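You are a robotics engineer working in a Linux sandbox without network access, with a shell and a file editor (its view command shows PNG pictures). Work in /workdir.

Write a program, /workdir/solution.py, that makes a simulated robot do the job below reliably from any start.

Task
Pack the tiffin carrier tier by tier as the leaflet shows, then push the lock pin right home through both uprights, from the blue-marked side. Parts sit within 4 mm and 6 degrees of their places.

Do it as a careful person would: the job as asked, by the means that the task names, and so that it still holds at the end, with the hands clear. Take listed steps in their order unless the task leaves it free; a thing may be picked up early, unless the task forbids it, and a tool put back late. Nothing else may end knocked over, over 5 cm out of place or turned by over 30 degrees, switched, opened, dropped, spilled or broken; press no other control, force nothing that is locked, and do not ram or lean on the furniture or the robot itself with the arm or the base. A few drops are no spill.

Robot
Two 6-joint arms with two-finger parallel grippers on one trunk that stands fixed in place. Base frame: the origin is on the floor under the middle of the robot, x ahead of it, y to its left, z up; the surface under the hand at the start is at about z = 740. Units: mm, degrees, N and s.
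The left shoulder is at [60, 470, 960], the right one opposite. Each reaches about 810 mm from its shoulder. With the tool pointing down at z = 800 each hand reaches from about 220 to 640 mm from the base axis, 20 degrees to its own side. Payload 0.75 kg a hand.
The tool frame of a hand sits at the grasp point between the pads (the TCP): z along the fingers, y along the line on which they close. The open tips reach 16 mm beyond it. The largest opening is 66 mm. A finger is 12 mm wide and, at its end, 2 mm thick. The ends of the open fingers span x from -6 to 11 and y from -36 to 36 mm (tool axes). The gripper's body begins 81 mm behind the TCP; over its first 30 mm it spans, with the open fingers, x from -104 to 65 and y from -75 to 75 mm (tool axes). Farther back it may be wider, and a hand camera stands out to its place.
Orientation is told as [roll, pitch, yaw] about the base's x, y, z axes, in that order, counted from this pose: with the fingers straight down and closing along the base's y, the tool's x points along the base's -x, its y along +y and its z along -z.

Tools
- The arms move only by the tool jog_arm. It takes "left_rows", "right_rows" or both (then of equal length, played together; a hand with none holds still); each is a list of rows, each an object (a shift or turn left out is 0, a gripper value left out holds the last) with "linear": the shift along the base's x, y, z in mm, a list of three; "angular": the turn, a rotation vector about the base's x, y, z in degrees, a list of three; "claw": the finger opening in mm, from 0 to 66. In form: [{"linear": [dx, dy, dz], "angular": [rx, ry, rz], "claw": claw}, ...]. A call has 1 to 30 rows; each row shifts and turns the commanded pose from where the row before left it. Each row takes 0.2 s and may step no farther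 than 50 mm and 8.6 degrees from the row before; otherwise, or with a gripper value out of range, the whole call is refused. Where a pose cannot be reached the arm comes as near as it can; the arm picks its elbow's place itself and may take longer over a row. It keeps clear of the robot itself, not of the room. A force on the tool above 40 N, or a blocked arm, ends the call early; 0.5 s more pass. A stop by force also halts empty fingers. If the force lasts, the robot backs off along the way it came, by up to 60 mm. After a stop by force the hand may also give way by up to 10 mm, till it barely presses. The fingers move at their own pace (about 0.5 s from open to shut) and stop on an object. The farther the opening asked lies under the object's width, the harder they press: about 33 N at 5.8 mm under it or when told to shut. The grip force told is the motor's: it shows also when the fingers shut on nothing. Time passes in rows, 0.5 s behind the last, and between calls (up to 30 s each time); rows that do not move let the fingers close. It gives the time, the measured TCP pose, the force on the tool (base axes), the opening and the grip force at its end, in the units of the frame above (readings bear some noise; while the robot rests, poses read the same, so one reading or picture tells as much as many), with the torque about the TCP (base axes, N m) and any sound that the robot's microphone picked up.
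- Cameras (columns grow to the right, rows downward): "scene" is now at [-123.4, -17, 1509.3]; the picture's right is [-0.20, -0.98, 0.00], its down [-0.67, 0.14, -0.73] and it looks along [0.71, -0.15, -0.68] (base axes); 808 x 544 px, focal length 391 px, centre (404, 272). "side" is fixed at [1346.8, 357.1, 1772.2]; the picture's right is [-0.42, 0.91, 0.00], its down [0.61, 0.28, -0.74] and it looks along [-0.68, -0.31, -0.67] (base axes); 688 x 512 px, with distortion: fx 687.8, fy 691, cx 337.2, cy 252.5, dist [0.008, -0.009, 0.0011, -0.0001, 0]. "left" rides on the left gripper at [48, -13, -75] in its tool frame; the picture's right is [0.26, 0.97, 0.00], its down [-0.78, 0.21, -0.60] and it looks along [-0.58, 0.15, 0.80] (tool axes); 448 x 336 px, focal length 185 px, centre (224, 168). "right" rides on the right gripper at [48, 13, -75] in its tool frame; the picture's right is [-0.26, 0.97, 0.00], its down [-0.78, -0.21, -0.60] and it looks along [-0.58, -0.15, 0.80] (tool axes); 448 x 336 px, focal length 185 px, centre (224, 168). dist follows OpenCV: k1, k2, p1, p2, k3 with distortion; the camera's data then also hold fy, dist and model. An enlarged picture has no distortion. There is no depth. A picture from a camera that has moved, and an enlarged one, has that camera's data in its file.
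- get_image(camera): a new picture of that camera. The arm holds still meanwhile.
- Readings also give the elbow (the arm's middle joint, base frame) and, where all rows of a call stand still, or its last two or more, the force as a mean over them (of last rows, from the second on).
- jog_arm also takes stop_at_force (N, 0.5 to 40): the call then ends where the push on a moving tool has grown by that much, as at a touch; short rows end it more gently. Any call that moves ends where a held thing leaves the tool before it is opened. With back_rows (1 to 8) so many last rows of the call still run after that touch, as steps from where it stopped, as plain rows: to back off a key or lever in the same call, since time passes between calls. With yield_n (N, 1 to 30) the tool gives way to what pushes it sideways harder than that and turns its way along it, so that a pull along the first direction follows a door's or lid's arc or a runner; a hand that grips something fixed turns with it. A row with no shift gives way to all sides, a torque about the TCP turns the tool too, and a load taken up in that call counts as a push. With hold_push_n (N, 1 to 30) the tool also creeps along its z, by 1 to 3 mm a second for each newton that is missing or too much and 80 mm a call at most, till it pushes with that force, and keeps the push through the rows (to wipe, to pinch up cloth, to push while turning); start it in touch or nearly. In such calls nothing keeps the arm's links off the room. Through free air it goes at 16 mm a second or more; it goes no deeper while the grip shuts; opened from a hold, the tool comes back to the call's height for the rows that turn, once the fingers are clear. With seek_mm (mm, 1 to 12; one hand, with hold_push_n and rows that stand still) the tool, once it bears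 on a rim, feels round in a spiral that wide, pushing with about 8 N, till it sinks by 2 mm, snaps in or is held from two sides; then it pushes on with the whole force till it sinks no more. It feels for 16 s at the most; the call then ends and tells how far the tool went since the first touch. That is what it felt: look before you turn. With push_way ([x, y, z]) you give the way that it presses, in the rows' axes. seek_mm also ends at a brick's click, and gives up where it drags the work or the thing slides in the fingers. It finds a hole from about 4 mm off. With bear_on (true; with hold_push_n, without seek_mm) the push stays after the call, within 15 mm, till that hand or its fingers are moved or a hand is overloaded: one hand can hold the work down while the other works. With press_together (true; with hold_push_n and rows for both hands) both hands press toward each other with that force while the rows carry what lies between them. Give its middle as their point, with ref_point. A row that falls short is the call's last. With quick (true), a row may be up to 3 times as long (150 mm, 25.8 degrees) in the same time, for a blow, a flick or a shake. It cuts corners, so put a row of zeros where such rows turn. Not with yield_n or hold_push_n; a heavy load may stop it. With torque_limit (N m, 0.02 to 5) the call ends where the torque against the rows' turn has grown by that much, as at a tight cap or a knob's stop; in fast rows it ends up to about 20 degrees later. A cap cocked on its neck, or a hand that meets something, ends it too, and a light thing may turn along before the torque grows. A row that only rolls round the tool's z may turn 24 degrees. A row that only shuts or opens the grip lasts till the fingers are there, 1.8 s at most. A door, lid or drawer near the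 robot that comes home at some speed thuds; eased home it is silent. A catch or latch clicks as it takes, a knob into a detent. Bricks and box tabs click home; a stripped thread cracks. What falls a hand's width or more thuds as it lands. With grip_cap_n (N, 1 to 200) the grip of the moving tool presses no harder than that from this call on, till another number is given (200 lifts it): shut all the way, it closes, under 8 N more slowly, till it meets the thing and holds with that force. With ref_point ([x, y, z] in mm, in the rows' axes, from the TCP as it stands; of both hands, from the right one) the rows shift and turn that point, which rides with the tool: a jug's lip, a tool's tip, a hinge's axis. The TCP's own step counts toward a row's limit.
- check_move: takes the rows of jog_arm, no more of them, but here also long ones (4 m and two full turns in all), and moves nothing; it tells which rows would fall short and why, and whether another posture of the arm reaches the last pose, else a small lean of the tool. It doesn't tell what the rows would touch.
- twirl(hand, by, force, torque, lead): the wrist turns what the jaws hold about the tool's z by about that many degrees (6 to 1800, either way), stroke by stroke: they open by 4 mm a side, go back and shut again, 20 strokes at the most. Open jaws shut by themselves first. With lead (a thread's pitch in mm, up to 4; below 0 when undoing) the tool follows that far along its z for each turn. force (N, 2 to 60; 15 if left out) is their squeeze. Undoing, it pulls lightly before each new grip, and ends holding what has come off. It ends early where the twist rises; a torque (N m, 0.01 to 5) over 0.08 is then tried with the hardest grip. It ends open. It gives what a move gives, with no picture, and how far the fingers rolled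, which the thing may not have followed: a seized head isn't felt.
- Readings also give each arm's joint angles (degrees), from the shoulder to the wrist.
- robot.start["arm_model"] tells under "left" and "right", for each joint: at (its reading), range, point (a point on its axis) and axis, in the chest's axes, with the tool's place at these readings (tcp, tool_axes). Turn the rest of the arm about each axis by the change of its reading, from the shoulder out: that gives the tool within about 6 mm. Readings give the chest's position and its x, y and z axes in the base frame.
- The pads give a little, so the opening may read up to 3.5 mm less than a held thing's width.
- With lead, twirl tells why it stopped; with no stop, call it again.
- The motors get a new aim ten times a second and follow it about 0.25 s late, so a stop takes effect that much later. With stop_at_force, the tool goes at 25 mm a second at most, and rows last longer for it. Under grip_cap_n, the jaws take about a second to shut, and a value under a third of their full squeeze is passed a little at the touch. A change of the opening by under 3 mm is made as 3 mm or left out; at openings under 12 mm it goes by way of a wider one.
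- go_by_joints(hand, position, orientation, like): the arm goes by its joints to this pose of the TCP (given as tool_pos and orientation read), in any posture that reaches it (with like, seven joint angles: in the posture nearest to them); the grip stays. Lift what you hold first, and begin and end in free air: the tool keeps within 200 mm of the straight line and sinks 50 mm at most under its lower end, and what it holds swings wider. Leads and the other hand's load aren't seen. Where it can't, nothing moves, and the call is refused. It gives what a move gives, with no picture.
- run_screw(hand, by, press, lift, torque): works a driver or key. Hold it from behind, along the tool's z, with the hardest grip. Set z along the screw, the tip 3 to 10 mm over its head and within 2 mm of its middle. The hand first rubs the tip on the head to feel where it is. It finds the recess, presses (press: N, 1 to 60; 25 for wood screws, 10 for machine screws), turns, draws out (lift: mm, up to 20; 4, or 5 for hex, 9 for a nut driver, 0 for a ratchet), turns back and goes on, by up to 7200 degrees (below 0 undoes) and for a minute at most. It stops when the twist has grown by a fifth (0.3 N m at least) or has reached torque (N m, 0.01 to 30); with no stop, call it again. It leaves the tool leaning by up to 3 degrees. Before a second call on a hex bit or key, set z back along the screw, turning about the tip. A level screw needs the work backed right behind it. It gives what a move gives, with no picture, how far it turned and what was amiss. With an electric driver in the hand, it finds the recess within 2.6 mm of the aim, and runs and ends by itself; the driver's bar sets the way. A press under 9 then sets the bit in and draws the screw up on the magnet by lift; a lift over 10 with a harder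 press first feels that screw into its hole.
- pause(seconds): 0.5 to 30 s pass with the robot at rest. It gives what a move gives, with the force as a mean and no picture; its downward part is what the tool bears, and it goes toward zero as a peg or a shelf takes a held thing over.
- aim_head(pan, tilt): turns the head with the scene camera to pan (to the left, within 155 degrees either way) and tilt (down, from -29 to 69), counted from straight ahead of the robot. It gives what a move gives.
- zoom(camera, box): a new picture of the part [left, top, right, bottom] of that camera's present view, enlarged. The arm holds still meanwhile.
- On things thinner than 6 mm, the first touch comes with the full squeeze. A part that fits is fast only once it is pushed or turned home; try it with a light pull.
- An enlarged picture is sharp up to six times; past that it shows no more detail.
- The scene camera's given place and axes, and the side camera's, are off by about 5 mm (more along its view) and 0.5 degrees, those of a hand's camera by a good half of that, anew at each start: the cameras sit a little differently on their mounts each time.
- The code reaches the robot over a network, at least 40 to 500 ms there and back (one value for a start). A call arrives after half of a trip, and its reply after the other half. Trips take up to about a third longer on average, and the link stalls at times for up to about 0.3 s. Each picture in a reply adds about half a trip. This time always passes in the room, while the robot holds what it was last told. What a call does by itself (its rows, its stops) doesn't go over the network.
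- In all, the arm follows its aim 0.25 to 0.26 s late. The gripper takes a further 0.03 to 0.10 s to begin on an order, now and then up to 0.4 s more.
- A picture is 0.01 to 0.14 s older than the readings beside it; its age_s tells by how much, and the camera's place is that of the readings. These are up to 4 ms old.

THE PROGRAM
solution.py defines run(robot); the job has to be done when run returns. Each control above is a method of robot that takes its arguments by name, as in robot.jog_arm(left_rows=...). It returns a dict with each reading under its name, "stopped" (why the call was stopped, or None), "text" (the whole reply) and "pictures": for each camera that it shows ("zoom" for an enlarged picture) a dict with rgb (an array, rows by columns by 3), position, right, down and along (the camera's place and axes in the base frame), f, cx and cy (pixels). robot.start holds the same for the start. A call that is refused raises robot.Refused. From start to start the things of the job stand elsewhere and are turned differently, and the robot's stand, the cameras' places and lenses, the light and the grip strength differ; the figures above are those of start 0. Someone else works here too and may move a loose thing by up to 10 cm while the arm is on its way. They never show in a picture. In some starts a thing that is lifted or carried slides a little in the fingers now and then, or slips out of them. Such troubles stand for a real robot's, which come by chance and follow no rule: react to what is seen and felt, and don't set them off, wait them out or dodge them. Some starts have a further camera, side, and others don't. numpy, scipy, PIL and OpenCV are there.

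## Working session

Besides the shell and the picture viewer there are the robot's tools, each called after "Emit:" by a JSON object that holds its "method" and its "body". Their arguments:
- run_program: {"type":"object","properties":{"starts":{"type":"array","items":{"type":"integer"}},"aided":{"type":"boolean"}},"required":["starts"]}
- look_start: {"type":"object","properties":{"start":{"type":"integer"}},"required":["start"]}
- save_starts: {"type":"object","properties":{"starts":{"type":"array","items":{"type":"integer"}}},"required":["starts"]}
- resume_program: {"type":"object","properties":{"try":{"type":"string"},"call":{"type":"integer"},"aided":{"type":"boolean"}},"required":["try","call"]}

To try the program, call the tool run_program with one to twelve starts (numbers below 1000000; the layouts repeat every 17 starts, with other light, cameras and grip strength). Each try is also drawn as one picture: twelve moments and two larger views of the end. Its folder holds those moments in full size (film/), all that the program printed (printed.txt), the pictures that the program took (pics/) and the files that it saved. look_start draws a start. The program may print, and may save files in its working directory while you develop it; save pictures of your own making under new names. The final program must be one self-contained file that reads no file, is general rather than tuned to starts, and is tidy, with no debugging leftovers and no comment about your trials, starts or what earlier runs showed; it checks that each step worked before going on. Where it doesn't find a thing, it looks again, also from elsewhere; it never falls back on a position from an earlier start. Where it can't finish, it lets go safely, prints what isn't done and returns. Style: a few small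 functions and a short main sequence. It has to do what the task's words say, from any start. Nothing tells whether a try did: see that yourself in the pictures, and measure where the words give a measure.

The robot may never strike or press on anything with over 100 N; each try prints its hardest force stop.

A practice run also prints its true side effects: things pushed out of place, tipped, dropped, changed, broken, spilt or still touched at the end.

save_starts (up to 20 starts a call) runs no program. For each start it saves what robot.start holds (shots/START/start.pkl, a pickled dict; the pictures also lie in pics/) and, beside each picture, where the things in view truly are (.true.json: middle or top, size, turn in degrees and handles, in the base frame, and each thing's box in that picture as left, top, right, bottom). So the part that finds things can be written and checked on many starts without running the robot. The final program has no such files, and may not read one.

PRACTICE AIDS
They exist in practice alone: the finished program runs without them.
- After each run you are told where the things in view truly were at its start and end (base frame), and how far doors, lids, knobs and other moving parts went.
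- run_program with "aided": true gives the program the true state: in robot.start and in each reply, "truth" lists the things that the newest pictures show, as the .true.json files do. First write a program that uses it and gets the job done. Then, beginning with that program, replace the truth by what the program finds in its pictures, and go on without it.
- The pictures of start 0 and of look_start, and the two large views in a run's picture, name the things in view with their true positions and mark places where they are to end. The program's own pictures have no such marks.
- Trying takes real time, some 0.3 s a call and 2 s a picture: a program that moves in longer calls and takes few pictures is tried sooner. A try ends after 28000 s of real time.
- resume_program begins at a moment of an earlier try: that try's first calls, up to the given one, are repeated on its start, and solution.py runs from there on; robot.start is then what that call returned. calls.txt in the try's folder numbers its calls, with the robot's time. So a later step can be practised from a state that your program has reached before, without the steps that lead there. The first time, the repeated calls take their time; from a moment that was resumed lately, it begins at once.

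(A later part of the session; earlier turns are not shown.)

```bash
        self.follow(path, free)

    def miss(self, goal, points=np.zeros((1, 3))):
        """How far these points of the tool frame are from where the goal would have them."""
        return norm(apply(self.pose(), points) - apply(goal, points), axis=1).max()

    def settle(self, goal, points=np.zeros((1, 3)), tolerance=1.0, step=10):
        for _ in range(4):
            if self.miss(goal, points) > tolerance:
                self.move(goal, step)

    def claw(self, opening):
        self.send([{'claw': float(opening)}, {}, {}])


def joint_path(stops):
    """Postures a row apart through the stops, slowing down before each."""
    path = []
    for start, end in zip(stops, stops[1:]):
        count = int(1.4 * (abs(end - start) / (3.5, 3, 4, 6, 6, 7)).max()) + 1
        path += [end + (start - end) * left ** 1.4 for left in np.linspace(1, 0, count + 1)[1:]]
    return path
EOF
cat > src/d_cell.py <<'EOF'


# -------------------------------------------------------------------- looking

GOOD_FIT = 0.45
FIT_FLOOR = np.array([0.25, 0.25, 0.25, 0.15, 0.15, 0.15])
FLAT = np.array([1, 1, 0.02, 0.01, 0.01, 1])


def slack(part, amount):
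    """The spread of a part that may have shifted; the frame stays flat on the table."""
    return amount * (FLAT if part.kind is FRAME and not part.holder else np.ones(6))


class Cell:
    """The robot and all that it knows about the table."""

    def __init__(self, robot):
        self.robot, self.belief = robot, Belief()
        self.arms = [Arm(hand, robot, self.belief) for hand in ('left', 'right')]
        robot.aim_head(pan=0, tilt=50)
        self.head = Camera('scene', robot.get_image(camera='scene')['pictures']['scene'], self.belief)
        self.parts, self.fences, self.view = [], np.zeros((0, 3)), None

    def all(self, kind):
        return [part for part in self.parts if part.kind is kind]

    def packed(self, kind):
        return [part for part in self.all(kind) if isinstance(part.holder, Part)]

    def held(self):
        return next((part for part in self.parts if part.holder in self.arms), None)

    def blockers(self, camera, part=None):
        shapes = [(other.shape, other.pose()) for other in self.parts if other is not part]
        shapes += [(arm.shape(arm is camera.arm), arm.pose()) for arm in self.arms]
        return [(shape, inv(camera.pose()) @ place) for shape, place in shapes]

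    def relation(self, camera, part):
        """The part's pose before the camera, and the keys that it depends on."""
        return lambda: inv(camera.pose()) @ part.pose(), camera.keys() + part.keys()

    def spread(self, camera, part):
        return self.belief.spread(*self.relation(camera, part)) + np.diag(np.square(2 * FIT_FLOOR))

    def picture(self, camera, parts):
        """An enlarged picture of wherever these parts may be."""
        pixels = []
        for part in parts:
            root = np.linalg.cholesky(self.spread(camera, part))
            frames = inv(camera.pose()) @ part.pose() @ poses(2.5 * np.r_[root.T, -root.T])
            pixels.append(camera.lens.project(apply(frames, part.shape.corners)).reshape(-1, 2))
        pixels = np.vstack(pixels)
        return camera.zoom(self.robot, pixels.min(0) - 4, pixels.max(0) + 4)

    def fit(self, camera, picture, part, wider=0):
        spread = self.spread(camera, part) + np.diag(np.square(slack(part, wider)))
        return fit_shape(picture, part.shape, inv(camera.pose()) @ part.pose(), spread, self.blockers(camera, part))

    def measure(self, camera, picture, part):
        """Update a part from a picture: True if it is seen, False if it is not there, None if hidden."""
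        predict, keys = self.relation(camera, part)
        fit = self.fit(camera, picture, part)
        if fit.count < 40:
            return None
        if fit.score < GOOD_FIT + 0.1:
            other = self.fit(camera, picture, part, wider=6)
            fit = other if other.score > fit.score + 0.08 else fit
        if fit.score < GOOD_FIT:
            return False
        change = twist(predict(), fit.pose)
        if change @ solve(self.spread(camera, part), change) > 30:
            self.belief.drift(part, slack(part, 6))
        self.belief.update(predict, keys, fit, FIT_FLOOR)
        return True

    def look(self, camera, *parts):
        picture = self.picture(camera, parts)
        return [self.measure(camera, picture, part) for part in parts]

    def expect(self, arm, *parts):
        """Measure parts with a hand's camera and the head's; each has to show in one of them."""
        for part, *seen in zip(parts, self.look(arm.camera, *parts), self.look(self.head, *parts)):
            if not any(seen):
                raise Trouble('the %s is not where it was expected' % part.kind.name)

    def calibrate(self, arm):
        """Find how a hand's camera sits, from its picture of the fingertips."""
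        def predict():
            return inv(arm.camera.pose()) @ arm.pose()

        pixels = arm.camera.lens.project(apply(predict(), arm.shape(True).points))
        picture = arm.camera.zoom(self.robot, pixels.min(0) - 15, pixels.max(0) + 15)
        spread = self.belief.spread(predict, [arm.camera])
        fit = fit_shape(picture, arm.shape(True), predict(), spread, [], solid=False)
        if fit.score > 0.7:
            self.belief.update(predict, [arm.camera], fit, FIT_FLOOR)
            arm.calibrated = True

    def find(self, kind, place, raised=0):
        """Try to find a part of this kind about that place, turned any way."""
        part = Part(kind, self.belief)
        turn = 90 / len(kind.headings) if len(kind.headings) > 1 else 0.1
        spread = (15, 15, 0.5, 0.15, 0.15, turn) if kind is FRAME else (12, 12, 5, 6, 6, 1.5 * turn)
        z = TABLE + {'frame': 0, 'lock pin': 20}.get(kind.name, 5) + raised
        starts = [pose(*place, z, rz=angle) for angle in kind.headings]
        fits = []
        part.set(starts[0], spread)
        middle = apply(inv(self.head.pose()), np.array([(*place, z + 0.4 * kind.shape.corners[:, 2].max())]))[0]
        pixel, half = self.head.lens.project(middle), (kind.shape.size + 40) * self.head.lens.focal / middle[2]
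        picture = self.head.zoom(self.robot, pixel - half * 0.8, pixel + half * 0.8)
        for start in starts:
            part.set(start, spread)
            fits.append(self.fit(self.head, picture, part))
        start, fit = max(zip(starts, fits), key=lambda pair: pair[1].score)
        if fit.score < GOOD_FIT + 0.05:
            return None
        part.set(start, spread)
        self.belief.update(*self.relation(self.head, part), fit, FIT_FLOOR)
        if kind is FRAME:
            self.face_blue(part, picture)
        return part

    def face_blue(self, frame, picture):
        """Turn the frame's axes so that +x is the blue-marked side."""
        band = np.array([list(product([UPRIGHT_X], range(-6, 7, 2), range(140, 155, 2)))], float)
        blues = []
        for angle in (0, 180):
            colours = picture.colours(apply(inv(self.head.pose()) @ frame.pose() @ pose(rz=angle), band))[0]
            blues.append(np.log((colours[:, 2] + 8) / (colours[:, 0] + 8)).mean())
        if blues[1] > blues[0]:
            frame.set(frame.pose() @ pose(rz=180), (3, 3, 0.5, 0.15, 0.15, 2))
            self.measure(self.head, picture, frame)

    def survey(self):
        """Check the parts that lie on the table, and search for those that are missing."""
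        for part in [part for part in self.parts if not part.holder]:
            self.belief.drift(part, slack(part, 2))
            if self.look(self.head, part) == [False]:
                self.parts.remove(part)
        self.view = TableView(Picture(self.robot.get_image(camera='scene')['pictures']['scene']), self.head.pose())
        for kind in KINDS:
            tried = 0
            for place in self.view.blobs(kind):
                if len(self.all(kind)) == kind.count or tried == kind.count + 4:
                    break
                if all(norm(place - position(p.pose())[:2]) > p.kind.blob[0] + 12 for p in self.parts):
                    tried += 1
                    self.parts += filter(None, [self.find(kind, place)])
        self.view = TableView(self.view.picture, self.head.pose())
        self.fences = self.view.fences(self.parts)
EOF
cat > src/e_task.py <<'EOF'


# ------------------------------------------------------------------- planning

# A seat is a pose on a holder (None is the table). The pauses are distances on the way in.
Seat = namedtuple('Seat', 'holder place pauses cost')
Plan = namedtuple('Plan', 'cost arm part grip seat')
BACK_OFF, LIFT = 75, 25


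def seat_pose(seat, part, distance=0):
    place = seat.holder.pose() @ seat.place if seat.holder else seat.place
    return place @ (pose(x=-distance) if part.kind is PIN and seat.holder else pose(z=distance))


def obstacles(cell, part=None):
    """Points on all things but this part and what is packed on it."""
    others = [other for other in cell.parts if part not in other.keys()]
    return np.vstack([cell.fences] + [apply(other.pose(), other.shape.points) for other in others])


def clearance(arm, tool, opening, points):
    """The room that the gripper and forearm have from the points and the boards."""
    hand = hand_shape(round(opening))
    near = apply(inv(tool), points)
    near = near[(abs(near - (-25, 0, -110)) < (115, 100, 150)).all(1)]
    _, fore, _, _ = links(arm.shoulder, np.nan_to_num(arm.joints_at(tool)))
    along = apply(inv(fore), points)
    along[:, 0] -= np.clip(along[:, 0], 0, FOREARM)
    return min(hand.distance(near), norm(along, axis=1).min(initial=np.inf) - 40,
               apply(tool, hand.corners)[:, 2].min() - TABLE - 9)


def crowding(arm, tools, opening, points):
    """A cost for too little room at these tool poses."""
    room = min(clearance(arm, tool, opening, points) for tool in tools)
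    return np.inf if room < 1.5 else (max(10 - room, 0) / 4) ** 2


def choose(cell, parts, seats):
    """The least awkward way to take one of the parts to one of the seats, or None."""
    options = []
    for part, arm in product(parts, cell.arms):
        in_hand = part.holder in cell.arms
        if not seats or in_hand and part.holder is not arm:
            continue
        grips, costs = zip(*([(inv(part.pose()) @ arm.pose(), 0)] if in_hand else part.kind.grips))
        grips, costs, reserve = np.array(grips), np.array(costs, float), 0.4 if in_hand else 1.0
        if not in_hand:
            taken = part.pose() @ grips
            costs += np.maximum(arm.strain(taken), arm.strain(pose(z=LIFT) @ taken))
            costs += 0.2 * arm.strain(taken @ pose(z=-BACK_OFF))
        ends = [np.array([seat_pose(seat, part, seat.pauses[0] * share) for seat in seats]) for share in (0, 1)]
        totals = costs[:, None] + [seat.cost for seat in seats]
        usable = np.isfinite(costs)
        if usable.any():
            totals[usable] += sum(arm.strain(end @ grips[usable, None], reserve) for end in ends) / 2
        options += [Plan(totals[g, s], arm, part, grips[g], seats[s]) for g, s in np.argwhere(np.isfinite(totals))]
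    best, known = None, {}
    points = {part: obstacles(cell, part) for part in parts}
    for plan in sorted(options, key=lambda plan: plan.cost)[:6000]:
        if best and plan.cost > best.cost - 0.1:
            break
        cost, arm, part, grip, seat = plan
        key = arm, part, grip.tobytes()
        if key not in known:
            way = [part.pose() @ grip @ pose(z=-back) for back in (0, 30, BACK_OFF)]
            known[key] = 0 if part.holder is arm else crowding(arm, way, part.kind.width + 16, points[part])
        cost += known[key]
        if cost < (best.cost if best else np.inf):
            way = [seat_pose(seat, part, distance) @ grip for distance in np.linspace(0, seat.pauses[0], 5)]
            way += [way[0] @ pose(z=-back) for back in (30, BACK_OFF)]
            cost += crowding(arm, way, part.kind.width + 7, points[part])
        if cost < (best.cost if best else np.inf):
            best = plan._replace(cost=cost)
    return best


def table_seats(cell, part, cost):
    """Free places on the bare table, with any heading, the cheapest first."""
    radius = norm(part.shape.corners[:, :2], axis=1).max()
    room = cell.view.room(part)[::4, ::4]
    others = obstacles(cell, part)[:, :2]
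    seats = []
    for place, free in zip(TableView.GRID[::4, ::4][room > radius + 3], room[room > radius + 3]):
        gap = min(free, norm(others - place, axis=1).min(initial=np.inf) - 8) - radius
        if gap > 3:
            for angle in range(-180, 180, 15):
                frame = pose(*place, TABLE, rz=angle)
                seats.append(Seat(None, frame, (LIFT,), cost(frame) + (max(20 - gap, 0) / 10) ** 2))
    seats.sort(key=lambda seat: seat.cost)
    return seats[:100] + seats[100::len(seats) // 600 + 1]


def frame_cost(cell, frame):
    """How hard packing is with the frame here: both arms have to reach it, the right one its blue side."""
    left, right = (norm(position(frame)[:2] - arm.shoulder[:2]) for arm in cell.arms)
    turned = abs((heading(frame) + 115 + 180) % 360 - 180)
    return (max(left - 570, 0) / 20) ** 2 + (max(right - 540, 0) / 25) ** 2 + (max(turned - 15, 0) / 12) ** 2


def spare_cost(cell, frame):
    """How poor a place is for setting a part down to take it anew."""
    reach = min(norm(position(frame)[:2] - arm.shoulder[:2]) for arm in cell.arms)
    return ((reach - 420) / 60) ** 2


# --------------------------------------------------------------------- moving

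def raised(arm, tool, height):
    """The posture with the tool moved up so high, drawn in towards the shoulder as far as need be."""
    inward = np.r_[arm.shoulder[:2] - position(tool)[:2], 0]
    for share in (0, 0.02, 0.04, 0.06, 0.09, 0.12, 0.16, 0.2, 0.25, -0.1, -0.2):
        joints = arm.joints_at(pose(*share * inward) @ pose(z=max(height - tool[2, 3], 0)) @ tool)
        if np.isfinite(strain(joints, reserve=0.3)):
            return joints
    return arm.joints_at(tool)


def way_clear(cell, arm, path, opening, points):
    part = cell.held()
    load = inv(arm.pose()) @ part.pose() if part and part.holder is arm else None
    room = np.inf
    for joints in path:
        tool = arm.pose_at(joints)
        room = min(room, clearance(arm, tool, opening, points))
        if load is not None:
            near = apply(inv(tool @ load), points)
            room = min(room, part.shape.distance(near[norm(near, axis=1) < part.shape.size + 25]))
    return room


def travel(cell, arm, goal, opening=None):
    """Go to a tool pose in an arch over all things, with the other arm parked."""
    end = arm.joints_at(goal)
    if np.isinf(strain(end, reserve=0)):
        raise Trouble('the %s arm cannot reach that far' % arm.hand)
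    part = cell.held()
    points = obstacles(cell, part if part and part.holder is arm else None)
    widest = max(opening or 0, arm.opening)
    best, most = None, -np.inf
    for height in (TABLE + 140, TABLE + 190, TABLE + 240, TABLE + 280, TABLE + 320)[0 if cell.parts else -1:]:
        path = joint_path([arm.joints, raised(arm, arm.pose(), height), raised(arm, goal, height), end])
        room = way_clear(cell, arm, path, widest, points)
        if room > most + 2:
            best, most = path, room
        if room > 20:
            break
    arm.follow(best)
    if opening:
        arm.claw(opening)


def park(cell, arm):
    """Take an arm aside, out of the head camera's view of the table."""
    goal = pose(210, 600 * arm.side, TABLE + 350, rz=40 * arm.side) @ pose(ry=-10) @ DOWN
    if arm.miss(goal) > 40:
        travel(cell, arm, goal)


def pick(cell, arm, part, grip):
    for other in cell.arms:
        if other is not arm:
            park(cell, other)
    travel(cell, arm, part.pose() @ grip @ pose(z=-BACK_OFF), opening=part.kind.width + 16)
    if not arm.calibrated:
        cell.calibrate(arm)
    for back in (35, 0):
        cell.belief.drift(part, slack(part, 0.3))
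        if cell.look(arm.camera, part) != [True]:
            raise Trouble('the %s is not under the hand' % part.kind.name)
        arm.settle(part.pose() @ grip @ pose(z=-back), tolerance=1.5, step=8)
    arm.claw(0)
    part.set(part.pose(), (2, 2, 2, 2, 2, 2), holder=arm)
    arm.move(pose(z=LIFT) @ arm.pose(), step=5)
    check_hold(cell, arm, part)


def check_hold(cell, arm, part):
    cell.belief.drift(part, (0.5, 0.5, 0.5, 1.5, 1.5, 1.5))
    if not -4 < arm.opening - part.kind.width < 3 or cell.look(arm.camera, part) != [True]:
        raise Trouble('the %s is not held well' % part.kind.name)


def landmarks(cell, seat):
    """The parts against which a seat is measured."""
    if not seat.holder:
        return []
    tiers = [part for kind in (GREEN, YELLOW, RED) for part in cell.packed(kind)]
    return cell.all(FRAME) + tiers[-1:]


def line_up(cell, arm, part, seat, distance, tolerance):
    """Bring the held part to a point on its way in, looking until it is there."""
    marks = landmarks(cell, seat)
    for look in range(4):
        load = inv(arm.pose()) @ part.pose()
        goal, points = seat_pose(seat, part, distance) @ inv(load), apply(load, part.shape.corners[::7])
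        if look and arm.miss(goal, points) < 1.3 * tolerance:
            return
        arm.settle(goal, points, tolerance)
        cell.belief.drift(part, (0.2, 0.2, 0.2, 0.4, 0.4, 0.4))
        for mark in marks[:1]:
            cell.belief.drift(mark, slack(mark, 0.5))
        cell.expect(arm, *marks, part)


def let_go(cell, arm, part, holder=None):
    arm.claw(part.kind.width + 7)
    part.set(part.pose(), (2, 2, 2, 2, 2, 2), holder)
    arm.move(arm.pose() @ pose(z=-20), step=4)
    arm.claw(part.kind.width + 20)
    arm.move(arm.pose() @ pose(z=20 - BACK_OFF))


def put(cell, arm, part, seat):
    travel(cell, arm, seat_pose(seat, part, seat.pauses[0]) @ inv(part.pose()) @ arm.pose())
    check_hold(cell, arm, part)
    for distance in seat.pauses:
        line_up(cell, arm, part, seat, distance, 1.2 if seat.holder else 2.5)
    arm.move(seat_pose(seat, part, -0.5) @ inv(part.pose()) @ arm.pose(), step=2.5, free=False)
    let_go(cell, arm, part, seat.holder)
    if part.kind is FRAME:
        part.set(pose(*position(part.pose())[:2], TABLE, rz=heading(part.pose())), (4, 4, 0.5, 0.15, 0.15, 3))
    marks = landmarks(cell, seat)
    for mark in marks[:1]:
        cell.belief.drift(mark, slack(mark, 1.5))
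    cell.expect(arm, *[mark for mark in marks if mark is not part], part)


# ------------------------------------------------------------------- the task

TIER_Z = {GREEN.name: 3.0, YELLOW.name: 47.0, RED.name: 91.0, LID.name: 135.0}
LEAFLET = (GREEN, RICE, YELLOW, POT, RED, CURRY, LID, PIN)


def seats_for(cell, kind):
    """The places that are still free for this kind of part."""
    frame = cell.all(FRAME)[0]
    if kind is PIN:
        place = pose(UPRIGHT_X + 1.5 + PIN_HEAD, 0, HOLE_Z, rz=180)
        return [Seat(frame, place, (178, 161, 144, 105, 60, 23, 8), 0)]
    if kind.name in TIER_Z:
        holder, z = frame, TIER_Z[kind.name]
        places = [pose(z=z, rz=angle) for angle in range(0, 360, 15 if kind is LID else 180)]
    else:
        holder = cell.packed(LEAFLET[[k.name for k in LEAFLET].index(kind.name) - 1])[0]
        z = TIER_Z[holder.kind.name] + FLOOR_Z
        places = [pose(rz=angle) @ pose(0, BOX_KNOB_Y + 0.1, FLOOR_Z) for angle in (0, 180)]
        if kind is POT:
            places = [pose(x, y, FLOOR_Z, rz=angle)
                      for x, y, angle in product((24.3, -24.3), (24.3, -24.3), range(0, 360, 15))]
    taken = [position(inv(holder.pose()) @ part.pose()) for part in cell.packed(kind)]
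    entry = UPRIGHT_TOP + 12 - z
    pauses = (entry, entry - 32, 14) if kind.width == GREEN.width else (entry, 56, 22)[entry < 70:]
    return [Seat(holder, place, pauses, 0) for place in places if all(norm(position(place) - p) > 20 for p in taken)]


def seated(part, seat):
    off = twist(seat_pose(seat, part), part.pose())
    if part.kind is PIN:
        return abs(off[0]) < 2.5 and norm(off[1:3]) < 4 and norm(off[4:]) < 2.5
    turned = abs(off[5]) if len(part.kind.headings) > 1 else 0
    return norm(off[:2]) < 3.3 and abs(off[2]) < 2.5 and norm(off[3:5]) < 3 and turned < 5


def transfer(cell, parts, seats):
    """Take one of the parts to one of the seats; gives the plan, or None if there is no way."""
    plan = choose(cell, parts, seats)
    if plan and plan.part.holder is not plan.arm:
        pick(cell, plan.arm, plan.part, plan.grip)
        plan = choose(cell, [plan.part], seats)
    if plan:
        put(cell, plan.arm, plan.part, plan.seat)
    return plan


def set_aside(cell, parts):
    """Put one of the parts on a free spot from where it is easy to take."""
    for part in parts:
        if transfer(cell, [part], table_seats(cell, part, lambda frame: spare_cost(cell, frame))):
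            return
    raise Trouble('no way to move the %s' % parts[0].kind.name)


def place_frame(cell):
    """Move the empty frame, if that makes it clearly easier to reach. True when it can stay."""
    frame = cell.all(FRAME)[0]
    seats = table_seats(cell, frame, lambda place: frame_cost(cell, place))
    now = np.inf if frame.holder else frame_cost(cell, frame.pose())
    return not transfer(cell, [frame], [seat for seat in seats if seat.cost < now - 4])


def pack_one(cell, kind):
    held = cell.held()
    parts = [held] if held else [part for part in cell.all(kind) if not part.holder]
    if not parts:
        raise Trouble('no %s is in sight' % kind.name)
    plan = parts[0].kind is kind and transfer(cell, parts, seats_for(cell, kind))
    if not plan:
        set_aside(cell, [cell.held()] if cell.held() else parts)
    elif not seated(plan.part, plan.seat):
        plan.part.set(plan.part.pose(), (1, 1, 1, 1, 1, 1))
        raise Trouble('the %s is not seated' % kind.name)


def regroup(cell):
    """Take the arms aside and look over the table."""
    held = cell.held()
    if held:
        try:
            check_hold(cell, held.holder, held)
        except Trouble:
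            held.holder.claw(held.kind.width + 10)
            cell.parts.remove(held)
    for arm in cell.arms:
        park(cell, arm)
    cell.survey()


def persist(cell, done, step, tries):
    """Repeat a step until it is done, looking anew after any trouble."""
    for _ in range(tries):
        try:
            if done():
                return
            step()
        except Trouble as trouble:
            print('Looking again:', trouble)
            regroup(cell)
    if not done():
        raise Trouble('out of tries')


def run(robot):
    cell = Cell(robot)
    regroup(cell)
    for _ in range(4):
        try:
            if place_frame(cell):
                break
        except Trouble as trouble:
            print('Looking again:', trouble)
        regroup(cell)
    for kind in LEAFLET:
        persist(cell, lambda: len(cell.packed(kind)) == kind.count, lambda: pack_one(cell, kind), kind.count + 4)
    for arm in cell.arms:
        park(cell, arm)
EOF
cat > dev/hook.py <<'EOF'


# ---- development logging
import time as _time, traceback as _tb, pickle as _pk, builtins as _bi
np.set_printoptions(precision=1,suppress=True,linewidth=220)
_L=open('log.txt','w'); _S=dict(n=0,truth={},pic=None,t=0,data=None,cell=None,fits=[],draw=[])
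def _log(*a): _bi.print('%3d %4.0f'%(_S['n'],_S['t']),*a,file=_L,flush=True)
def print(*a): _log('PRINT',*a); _bi.print(_S['n'],*a)
_N={'frame':'tiffin frame','lid':'tiffin lid'}
def _true(part):
    T=part.pose(); k=part.kind; c=T@np.r_[{'frame':(0,0,89.5),'lid':(0,0,13),'rice box':(0,3.1,17),'curry box':(0,3.1,17),'chutney pot':(0,0,17),'lock pin':(78,0,0)}.get(k.name,(0,0,24)),1]
    ts=_S['truth'].get(_N.get(k.name,k.name))
    if not ts: return 'at %s h%.0f l%.0f'%(position(T),heading(T),lean(T))
    t=min(ts,key=lambda t:norm(t['centre']-c[:3])); m=180 if 'tier' in k.name else 360
    return 'err %s h%.1f l%.1f/%d'%(c[:3]-t['centre'],((heading(T)-t['yaw']+m/2)%m-m/2)*(len(k.headings)>1),lean(T),t['tilt'])
def _flush():
    if _S['data'] is None: return
    im=_S['data']['rgb'].astype(float); im=np.ascontiguousarray((np.clip(im/max(np.percentile(im,98),1),0,1)**.8*255).astype(np.uint8))
    if _S['draw']:
        for u,ok in _S['draw']:
            for p in u-.5: cv2.circle(im,tuple(int(v) for v in np.round(p*16)),14,(255,0,255) if ok else (0,255,255),-1,cv2.LINE_AA,4)
        cv2.putText(im,str(_S['pic']),(4,18),0,.6,(255,255,0),2); cv2.imwrite('o%04d.jpg'%_S['pic'],im[...,::-1],[1,80])
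    _S['draw']=[]; _S['data']=None
class _Robot:
    def __init__(s,r): s.r=r; s.start=r.start; s.Refused=r.Refused
    def __getattr__(s,name):
        def f(**k):
            r=getattr(s.r,name)(**k); _S['n']+=1; _S['t']=r.get('t',_S['t'])
            if r.get('truth'):
                d={}
                for t in r['truth']: d.setdefault(t['name'],[]).append(t)
                _S['truth'].update(d)
            if r['pictures'] and name in('zoom','get_image'):
                _flush(); _S['data']=list(r['pictures'].values())[0]; _S['pic']=_S['n']
            if name=='jog_arm':
                ex=[l for l in r['text'].split('\n') if not l.startswith(('left_','right_','chest','head','t:','left j','right j','taken'))]
                if ex: _log('TEXT',ex)
                h='left' if 'left_rows' in k else 'right'; _S['F']=r[h+'_force']
            return r
        return f
def _wrap(obj,name,before=None,after=None):
    f=obj[name] if isinstance(obj,dict) else getattr(obj,name)
    def g(*a,**k):
        if before: before(*a,**k)
        r=f(*a,**k)
        if after: after(r,*a,**k)
        return r
    obj.__setitem__(name,g) if isinstance(obj,dict) else setattr(obj,name,g)
_G=globals()
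_fs=fit_shape
def fit_shape(picture,shape,start,spread,blockers,solid=True):
    r=_fs(picture,shape,start,spread,blockers,solid)
    _S['fits'].append((r,picture,shape,start,spread,blockers,solid)); return r
def _show(tag,ok,part=None,camera=None):
    F=_S['fits']; _S['fits']=[]
    if not F: return
    r,pic,shape,start,spread,blockers,solid=max(F,key=lambda f:f[0].score)
    P,_=visible(pic,shape,r.pose,blockers+[(shape,r.pose)]*solid); _S['draw'].append((pic.project(apply(r.pose,P)),ok))
    _log('  ',tag,ok,'sc',' '.join('%.2f'%f[0].score for f in F),'n',r.count,'d',twist(start,r.pose),'sd',np.sqrt(np.diag(spread)),_true(part) if part else '')
    names={id(k.shape):k.name for k in KINDS}
    _REC.append(dict(pic=_S['pic'],tag=tag,ok=ok,kind=names.get(id(shape)),start=start,spread=spread,pose=r.pose,score=r.score,blockers=[(names.get(id(s)) or s.tag,T) for s,T in blockers],truth=dict(_S['truth']),cam=camera.pose() if camera else None,f=pic.focal,c=pic.centre))
_REC=[]
_hs=hand_shape
def hand_shape(o,f=False):
    s=_hs(o,f); s.tag=(o,f); return s
_wrap(Cell,'measure',after=lambda r,s,c,p,part:_show('%s/%s'%(c.name,part.kind.name),r,part,c))
_wrap(Cell,'find',after=lambda r,s,kind,place,**k:_show('find %s %s'%(kind.name,place),bool(r),r,s.head))
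_wrap(Cell,'calibrate',after=lambda r,s,arm:_show('fingers',arm.calibrated))
_wrap(Cell,'__init__',after=lambda r,s,robot:_S.update(cell=s))
_wrap(Arm,'follow',after=lambda r,s,path,free=True:_log(' move',s.hand,len(path),'to',position(s.pose()),'miss',position(s.pose())-position(s.pose_at(path[-1])),twist(s.pose_at(path[-1]),s.pose())[3:],'q',s.joints.round(),'F',_S['F']))
_wrap(Arm,'claw',after=lambda r,s,o:_log(' claw',o,s.opening))
_wrap(_G,'choose',after=lambda p,cell,parts,seats:_log('PLAN',parts[0].kind.name,len(seats),p and ('%.1f'%p.cost,p.arm.hand,'lean %.0f'%(180-lean(p.grip)),position(p.part.pose()),position(seat_pose(p.seat,p.part)),'%.0f'%heading(seat_pose(p.seat,p.part)),'%.1f'%p.seat.cost)))
_wrap(_G,'way_clear',after=lambda r,*a:_log('  room %.0f'%r))
_wrap(_G,'seated',after=lambda r,part,seat:_log('SEATED',part.kind.name,r,twist(seat_pose(seat,part),part.pose()),'TRUE',[(t['centre'],t['yaw'],t['tilt'],t['foot_top_z']) for n in ('tiffin frame',_N.get(part.kind.name,part.kind.name)) for t in _S['truth'].get(n,[]) if norm(t['centre'][:2]-position(part.pose())[:2])<90]))
for _n in('pick','put','let_go','regroup','park','line_up'): _wrap(_G,_n,before=lambda *a,_n=_n,**k:_log(_n.upper(),*[x.kind.name if isinstance(x,Part) else x for x in a if isinstance(x,(Part,int,float))]))
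_run=run
def run(robot):
    t0=_time.time(); c0=_time.process_time()
    try: _run(_Robot(robot))
    except BaseException:
        _log(_tb.format_exc()); _bi.print(_tb.format_exc()[-400:])
    _flush(); _pk.dump(_REC,open('rec.pkl','wb')); _log('END real %.0f cpu %.0f'%(_time.time()-t0,_time.process_time()-c0))
EOF
cat > build.sh <<'EOF'
#!/bin/sh
cd /workdir; cat src/[a-e]_*.py > core.py
if [ "$1" = final ]; then cp core.py solution.py; else cat core.py dev/hook.py $1 > solution.py; fi
python3 -m py_compile solution.py && wc -l core.py
EOF
chmod +x build.sh; ./build.sh; python3 - <<'EOF'
import sys; sys.path.insert(0,'/workdir'); sys.path.insert(0,'/workdir/dev')
from core import *
import base
np.set_printoptions(precision=2,suppress=True)
q=np.array([30,20,80,15,70,-100.]); T=links(np.array([60,-470,960.]),q)[-1]; p,R=base.fk('right',q)
print(abs(T[:3,:3]-R).max(),T[:3,3]-p,joints_for(np.array([60,-470,960.]),T),joints_for(np.array([60,-470,960.]),np.array([[T,T]])).shape)
EOF
```

```text
1259 core.py
1.1102230246251565e-16 [0. 0. 0.] [  30.   20.   80.   15.   70. -100.] (1, 2, 6)
```

```bash
cd /workdir && ls -la . src dev && cat build.sh && cat src/a_geometry.py
```

```text
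.:
total 172
drwxr-xr-x  9 agent agent  4096 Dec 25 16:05 .
drwxr-xr-x 22 root  root   4096 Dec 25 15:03 ..
drwxr-xr-x  2 agent agent  4096 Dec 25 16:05 __pycache__
-rwxr-xr-x  1 agent agent   203 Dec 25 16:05 build.sh
-rw-r--r--  1 agent agent 57496 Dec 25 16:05 core.py
drwxr-xr-x  2 agent agent  4096 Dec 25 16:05 dev
-rw-r--r--  1 agent agent   517 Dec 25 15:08 mont.py
drwxr-xr-x  2 agent agent  4096 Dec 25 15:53 pics
drwxr-xr-x 26 agent agent  4096 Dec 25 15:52 runs
drwxr-xr-x 19 agent agent  4096 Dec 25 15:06 shots
-rw-r--r--  1 agent agent 63068 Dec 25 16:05 solution.py
drwxr-xr-x  2 agent agent  4096 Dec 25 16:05 src
drwxr-xr-x  3 agent agent  4096 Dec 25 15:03 start0
-rw-r--r--  1 agent agent   596 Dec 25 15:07 tab.py

dev:
total 124
drwxr-xr-x 2 agent agent  4096 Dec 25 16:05 .
drwxr-xr-x 9 agent agent  4096 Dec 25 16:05 ..
-rw-r--r-- 1 agent agent   451 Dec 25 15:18 an1.py
-rw-r--r-- 1 agent agent   579 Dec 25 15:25 an2.py
-rw-r--r-- 1 agent agent  1474 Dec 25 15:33 an3.py
-rw-r--r-- 1 agent agent  1452 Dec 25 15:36 an4.py
-rw-r--r-- 1 agent agent  1692 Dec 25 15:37 an5.py
-rw-r--r-- 1 agent agent  1675 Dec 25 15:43 an6.py
-rw-r--r-- 1 agent agent  1466 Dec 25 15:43 an7.py
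-rw-r--r-- 1 agent agent  1673 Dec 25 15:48 an8.py
-rw-r--r-- 1 agent agent  3115 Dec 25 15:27 ba.py
-rw-r--r-- 1 agent agent  2373 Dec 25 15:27 ba2.py
-rw-r--r-- 1 agent agent  5197 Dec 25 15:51 base.py
-rw-r--r-- 1 agent agent  1288 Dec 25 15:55 col.py
-rw-r--r-- 1 agent agent  1265 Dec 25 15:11 e1.py
-rw-r--r-- 1 agent agent   975 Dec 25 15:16 e2.py
-rw-r--r-- 1 agent agent  1245 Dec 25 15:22 e3.py
-rw-r--r-- 1 agent agent   966 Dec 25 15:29 e4.py
-rw-r--r-- 1 agent agent  1488 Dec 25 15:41 e5.py
-rw-r--r-- 1 agent agent  1272 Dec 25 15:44 e6.py
-rw-r--r-- 1 agent agent  1024 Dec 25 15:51 e7.py
-rw-r--r-- 1 agent agent  2268 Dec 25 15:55 fing.py
-rw-r--r-- 1 agent agent  5572 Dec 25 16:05 hook.py
-rw-r--r-- 1 agent agent   565 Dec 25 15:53 m1.py
-rw-r--r-- 1 agent agent   856 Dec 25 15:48 plot.py
-rw-r--r-- 1 agent agent  1054 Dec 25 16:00 t1.py
-rw-r--r-- 1 agent agent 11650 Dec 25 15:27 vis.py

src:
total 76
drwxr-xr-x 2 agent agent  4096 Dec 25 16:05 .
drwxr-xr-x 9 agent agent  4096 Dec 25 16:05 ..
-rw-r--r-- 1 agent agent 13049 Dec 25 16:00 a_geometry.py
-rw-r--r-- 1 agent agent 13178 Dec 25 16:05 b_vision.py
-rw-r--r-- 1 agent agent  9091 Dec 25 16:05 c_arm.py
-rw-r--r-- 1 agent agent  7391 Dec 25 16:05 d_cell.py
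-rw-r--r-- 1 agent agent 14787 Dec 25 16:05 e_task.py
#!/bin/sh
cd /workdir; cat src/[a-e]_*.py > core.py
if [ "$1" = final ]; then cp core.py solution.py; else cat core.py dev/hook.py $1 > solution.py; fi
python3 -m py_compile solution.py && wc -l core.py
"""Pack the tiffin carrier tier by tier and lock it with its pin.

Parts are found by colour and measured by fitting their edges in the pictures.
One Kalman filter holds their poses together with the errors of the arms and
cameras, so every close look also corrects the reach. Units: mm and degrees.
"""
from collections import namedtuple
from functools import lru_cache
from itertools import product

import cv2
import numpy as np
from numpy.linalg import inv, norm, solve
from scipy.spatial import ConvexHull
from scipy.spatial.transform import Rotation

TABLE = 740.0
DOWN = np.diag([-1.0, 1.0, -1.0, 1.0])


class Trouble(Exception):
    """A step did not work out."""


# ---------------------------------------------------------------------- poses

def poses(twists):
    """4x4 poses from rows of a shift and a rotation vector."""
    twists = np.asarray(twists, float)
    out = np.zeros(twists.shape[:-1] + (4, 4))
    spin = Rotation.from_rotvec(np.radians(twists[..., 3:]).reshape(-1, 3))
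    out[..., :3, :3] = spin.as_matrix().reshape(out[..., :3, :3].shape)
    out[..., :3, 3] = twists[..., :3]
    out[..., 3, 3] = 1
    return out


def pose(x=0, y=0, z=0, rx=0, ry=0, rz=0):
    out = np.eye(4)
    out[:3, :3] = cv2.Rodrigues(np.radians([float(rx), float(ry), float(rz)]))[0]
    out[:3, 3] = x, y, z
    return out


def twist(start, end):
    """The shift and rotation vector from one pose to another, in the axes of the first."""
    step = inv(start) @ end
    return np.r_[step[:3, 3], np.degrees(Rotation.from_matrix(step[:3, :3]).as_rotvec())]


def apply(frames, points):
    return points @ np.swapaxes(frames[..., :3, :3], -1, -2) + frames[..., None, :3, 3]


def position(frame):
    return frame[:3, 3]


def heading(frame):
    return np.degrees(np.arctan2(frame[1, 0], frame[0, 0]))


def lean(frame):
    """The angle between the frame's z axis and that of its parent."""
    return np.degrees(np.arccos(np.clip(frame[2, 2], -1, 1)))


def between(start, end, step):
    """Poses on the straight way, about step mm apart, without the start."""
    way = twist(start, end)
    count = int(max(norm(way[:3]) / step, 3 * norm(way[3:]) / step)) + 1
    return start @ poses(np.linspace(0, 1, count + 1)[1:, None] * way)


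def circle(radius, z, count):
    angle = np.arange(count) * 2 * np.pi / count
    return np.c_[radius * np.cos(angle), radius * np.sin(angle), np.full(count, z)]


# --------------------------------------------------------------------- shapes

class Shape:
    """Edge samples to look for in pictures, and convex blocks that hide things and take up room."""

    def __init__(self):
        self.samples, self.blocks = [], []

    def line(self, start, end, count, radius=0):
        """A straight edge or, with a radius, the two outlines of a cylinder about it."""
        way = np.subtract(end, start)
        for share, side in product((np.arange(count) + 0.5) / count, {radius, -radius}):
            self.samples.append(np.r_[start + share * way, way / norm(way), side])

    def ring(self, radius, z, count):
        self.samples += [(x, y, z, -y / radius, x / radius, 0, 0) for x, y, _ in circle(radius, z, count)]

    def cuboid(self, xs, ys, zs):
        self.blocks.append(list(product(xs, ys, zs)))

    def drum(self, *rims):
        self.blocks.append(np.vstack([circle(radius, z, 20) for radius, z in rims]))

    def wall(self, inner, outer, zs):
        piece = np.array(list(product((inner + 0.3, outer - 0.4), (-7, 7), zs)))
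        self.blocks += [apply(pose(rz=angle), piece) for angle in range(0, 360, 12)]

    def finish(self, placed=np.eye(4)):
        samples = np.array(self.samples).reshape(-1, 7)
        self.points = apply(placed, samples[:, :3])
        self.tangents = samples[:, 3:6] @ placed[:3, :3].T
        self.radii = samples[:, 6:]
        blocks = [apply(placed, np.array(block, float)) for block in self.blocks]
        faces = [np.unique(ConvexHull(block).equations.round(4), axis=0) for block in blocks]
        self.faces = np.vstack(faces).astype(np.float32)
        self.first_faces = np.cumsum([0] + [len(f) for f in faces[:-1]])
        self.corners = np.vstack(blocks)
        self.size = norm(self.corners, axis=1).max()
        return self

    def edges(self, eye):
        """The edge samples as they lie for an eye at that place."""
        sight = eye - self.points
        sight -= self.tangents * (sight * self.tangents).sum(1, keepdims=True)
        distance = norm(sight, axis=1, keepdims=True)
        sight, sine = sight / distance, np.clip(self.radii / distance, -1, 1)
        return self.points + self.radii * (np.cross(self.tangents, sight) * np.sqrt(1 - sine ** 2) + sight * sine)

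    def heights(self, points):
        return points.astype(np.float32) @ self.faces[:, :3].T + self.faces[:, 3]

    def distance(self, points):
        """The least distance of the points from the blocks, negative inside."""
        if not len(points):
            return np.inf
        return np.maximum.reduceat(self.heights(points), self.first_faces, 1).min()

    def hides(self, points, eye):
        near, far = self.heights(points) + 0.35, self.heights(eye) + 0.35
        with np.errstate(all='ignore'):
            crossing = near / (near - far)
        enter = np.maximum.reduceat(np.where(near > 0, np.where(far > 0, 2, crossing), 0), self.first_faces, 1)
        leave = np.minimum.reduceat(np.where((far > 0) & (near <= 0), crossing, 1), self.first_faces, 1)
        return (enter < leave).any(1)


UPRIGHT_X, UPRIGHT_TOP, HOLE_Z = 69.0, 179.0, 163.7
TIER_HEIGHT, FLOOR_Z, BOX_KNOB_Y = 48.0, 4.0, 25.7
PIN_HEAD, PIN_TIP = 13.0, 169.0
FINGER_X, FINGER_Z = 2.5, 16.4


def frame_shape():
    """The blue upright stands on the +x side."""
    shape = Shape()
    for radius, z in ((64, 4.8), (64, 0), (59.4, 4.8), (57, 3)):
        shape.ring(radius, z, 48)
    shape.drum((64, 0), (64, 3))
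    for end, side in product((1, -1), (1, -1)):
        faces = (end * (UPRIGHT_X - 1.5), end * (UPRIGHT_X + 1.5))
        outline = ((side * 9, 0), (side * 9, 171), (side * 4, UPRIGHT_TOP), (0, UPRIGHT_TOP))
        for x in faces:
            shape.line((x, side * 9, 10), (x, side * 9, 171), 28)
            shape.line((x, *outline[1]), (x, *outline[2]), 4)
            shape.line((x, *outline[2]), (x, *outline[3]), 2)
            shape.line((x, side * 4.5, HOLE_Z - 4.5), (x, side * 4.5, HOLE_Z + 4.5), 4)
            shape.line((x, -4.5, HOLE_Z + side * 4.5), (x, 4.5, HOLE_Z + side * 4.5), 4)
        shape.blocks.append([(x, y, z) for x in faces for y, z in outline + ((-side, 0),)])
    return shape.finish()


def tier_shape(dividers):
    """The forks and the first divider lie along x."""
    shape = Shape()
    for radius, z, count in ((60, TIER_HEIGHT, 72), (58, TIER_HEIGHT, 72), (60, 5, 48), (58, FLOOR_Z, 48)):
        shape.ring(radius, z, count)
    shape.line((0, 0, 5), (0, 0, TIER_HEIGHT), 8, radius=60)
    shape.drum((58, 0), (58, FLOOR_Z))
    shape.wall(58, 60, (5, TIER_HEIGHT))
    for angle in dividers:
        for side in (1.2, -1.2):
            shape.line(*apply(pose(rz=angle), np.array([(-56, side, 20), (56, side, 20)])), 20)
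        shape.blocks.append(apply(pose(rz=angle), np.array(list(product((-57, 57), (-1.2, 1.2), (0, 20))))))
    for end, side in product((1, -1), (1, -1)):
        for y in (side * 11, side * 14):
            shape.line((end * 60, y, 39), (end * 76, y, 39), 5)
            shape.line((end * 60, y, 29), (end * 76, y, 29), 3)
            shape.line((end * 76, y, 29), (end * 76, y, 39), 3)
        shape.cuboid((end * 59, end * 76), (side * 11, side * 14), (29, 39))
    return shape.finish()


def add_knob(shape, radius, foot, top, chamfer):
    for rim in ((radius - chamfer, top), (radius, top - chamfer), (radius, foot)):
        shape.ring(*rim, int(radius * 2))
    shape.line((0, 0, foot), (0, 0, top - chamfer), 5, radius=radius)
    shape.drum((radius, foot - 1), (radius, top - chamfer), (radius - chamfer, top))
    return shape.finish()


def box_shape():
    """The knob stands on the z axis and the round side faces +y."""
    shape = Shape()
    angle = np.radians(np.linspace(2.8, 177.2, 13))
    outline = np.c_[55 * np.cos(angle), 55 * np.sin(angle) - BOX_KNOB_Y]
    for z, share in ((21.3, 4), (18.3, 2), (4, 1)):
        for i in range(len(outline)):
            shape.line((*outline[i - 1], z), (*outline[i], z), share if i else 8 * share)
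    shape.blocks.append([(*corner, z) for corner in outline for z in (4, 21.3)])
    return add_knob(shape, 7.1, 21.3, 34, 1.3)


def pot_shape():
    shape = Shape()
    for radius, z, count in ((21, 21.2, 48), (21, 18.5, 32), (20.1, 4, 16)):
        shape.ring(radius, z, count)
    shape.line((0, 0, 5), (0, 0, 18), 4, radius=20.1)
    shape.drum((20.1, 4), (20.1, 19))
    shape.drum((21, 18.5), (21, 21.2))
    return add_knob(shape, 7.1, 21.2, 34, 1.3)


def lid_shape():
    shape = Shape()
    shape.ring(60, 6.4, 96)
    shape.drum((54, 0), (60, 5), (60, 6.4))
    return add_knob(shape, 12, 9, 26, 1.2)


def pin_shape():
    """The middle of the head is the origin and the tip lies on the +x side."""
    shape = Shape()
    shape.line((0, 0, PIN_HEAD), (0, 0, PIN_TIP - 6), 40, radius=3)
    shape.line((0, 0, 3 - PIN_HEAD), (0, 0, PIN_HEAD - 3), 10, radius=12)
    for radius, z, count in ((9, -PIN_HEAD, 24), (9, PIN_HEAD, 24), (1.5, PIN_TIP, 8)):
        shape.ring(radius, z, count)
    shape.drum((9, -PIN_HEAD), (12, 3 - PIN_HEAD), (12, PIN_HEAD - 3), (9, PIN_HEAD))
    shape.drum((3, PIN_HEAD), (3, PIN_TIP - 6), (1.5, PIN_TIP))
    return shape.finish(pose(ry=90))


@lru_cache(maxsize=None)
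def hand_shape(opening, fingers_only=False):
    """The gripper in its tool frame; the edge samples outline the fingertips for its own camera."""
    shape = Shape()
    for side in (1, -1):
        front, back = (np.array([x, side * opening / 2, FINGER_Z]) for x in (5.25, -5.25))
        shape.line(front, front + (5.3, side * 15.1, -30), 16)
        shape.line(back, back + (-10.5, side * 2.8, -30), 16)
        shape.line(front, back, 5)
        sections = ((5.5, FINGER_Z, (0, 2)), (28.5, -48, (4, 27)), (28.5, -58, (5, 27)), (20, -74, (5, 27)))
        shape.blocks.append([(end * x, side * (opening / 2 + y), z)
                             for x, z, ys in sections for y in ys for end in (1, -1)])
    if not fingers_only:
        shape.cuboid((-24, 24), (-75, 75), (-101, -73))
        shape.cuboid((20, 63), (-24, 24), (-98, -72))
        shape.cuboid((-113, -25), (-23, 23), (-140, -88))
        shape.cuboid((-40, 34), (-40, 40), (-235, -96))
    return shape.finish(pose(x=FINGER_X))


# ---------------------------------------------------------------------- parts

def grip_at(point, roll, tilt, depth):
    """The tool pose that has the point between its pads, so far up from the fingertips."""
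    return pose(*point, rz=roll) @ pose(ry=tilt) @ DOWN @ pose(-FINGER_X, 0, depth - FINGER_Z)


def knob_grips(z):
    """Tool poses in the part's frame, each with how awkward it is."""
    return [(grip_at((0, 0, z), roll, tilt, 5.5 - abs(tilt) / 15), (tilt / 20) ** 2)
            for roll in range(0, 360, 15) for tilt in (0, 12, -12, 24, -24, 35, -35, 45, -45)]


def wall_grips():
    return [(pose(rz=middle + aside) @ grip_at((59, 0, 36), roll, tilt, 11), (tilt / 10) ** 2 + (aside / 30) ** 2)
            for middle, aside, roll, tilt in product((90, -90), range(-40, 41, 10), (90, -90), (0, 10, -10, 20, -20))]


def upright_grips():
    return [(grip_at((x, 0, 156), roll, tilt, 6), (tilt / 20) ** 2)
            for x, roll, tilt in product((UPRIGHT_X, -UPRIGHT_X), (90, -90), range(-45, 46, 15))]


def pin_grips():
    return [(grip_at((-3, 0, 0), roll, tilt, 4.5 - abs(tilt) / 15), (tilt / 15) ** 2 + (roll > 0))
            for roll, tilt in product((0, 180), range(-30, 31, 10))]


# Colours are logarithms relative to the table's: brightness, red over green, blue over green.
# The blob is the radius and the height of the coloured patch; width is what the fingers close on.
Kind = namedtuple('Kind', 'name count shape colour blob headings grips width')
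PALE = (0.35, -0.15, 0.2)
EVERY_30 = range(0, 360, 30)
FRAME = Kind('frame', 1, frame_shape(), PALE, (58, 4), range(0, 180, 15), upright_grips(), 3)
GREEN = Kind('green tier', 1, tier_shape([0]), (-0.33, -0.67, -0.07), (62, 36), range(0, 180, 30), wall_grips(), 2)
YELLOW = GREEN._replace(name='yellow tier', shape=tier_shape([0, 90]), colour=(-0.2, 0.02, -0.78))
RED = GREEN._replace(name='red tier', colour=(-0.7, 0.75, 0.08))
LID = Kind('lid', 1, lid_shape(), PALE, (58, 14), [0], knob_grips(17.5), 24)
RICE = Kind('rice box', 2, box_shape(), PALE, (30, 26), EVERY_30, knob_grips(28.5), 14)
CURRY = RICE._replace(name='curry box', colour=(-0.26, 0.3, -0.6))
POT = Kind('chutney pot', 4, pot_shape(), (-0.4, -0.48, -0.53), (21, 26), [0], knob_grips(28.5), 14)
PIN = Kind('lock pin', 1, pin_shape(), (-0.4, -0.7, 0.75), (13, 21), EVERY_30, pin_grips(), 24)
KINDS = (FRAME, GREEN, YELLOW, RED, LID, CURRY, RICE, POT, PIN)
```

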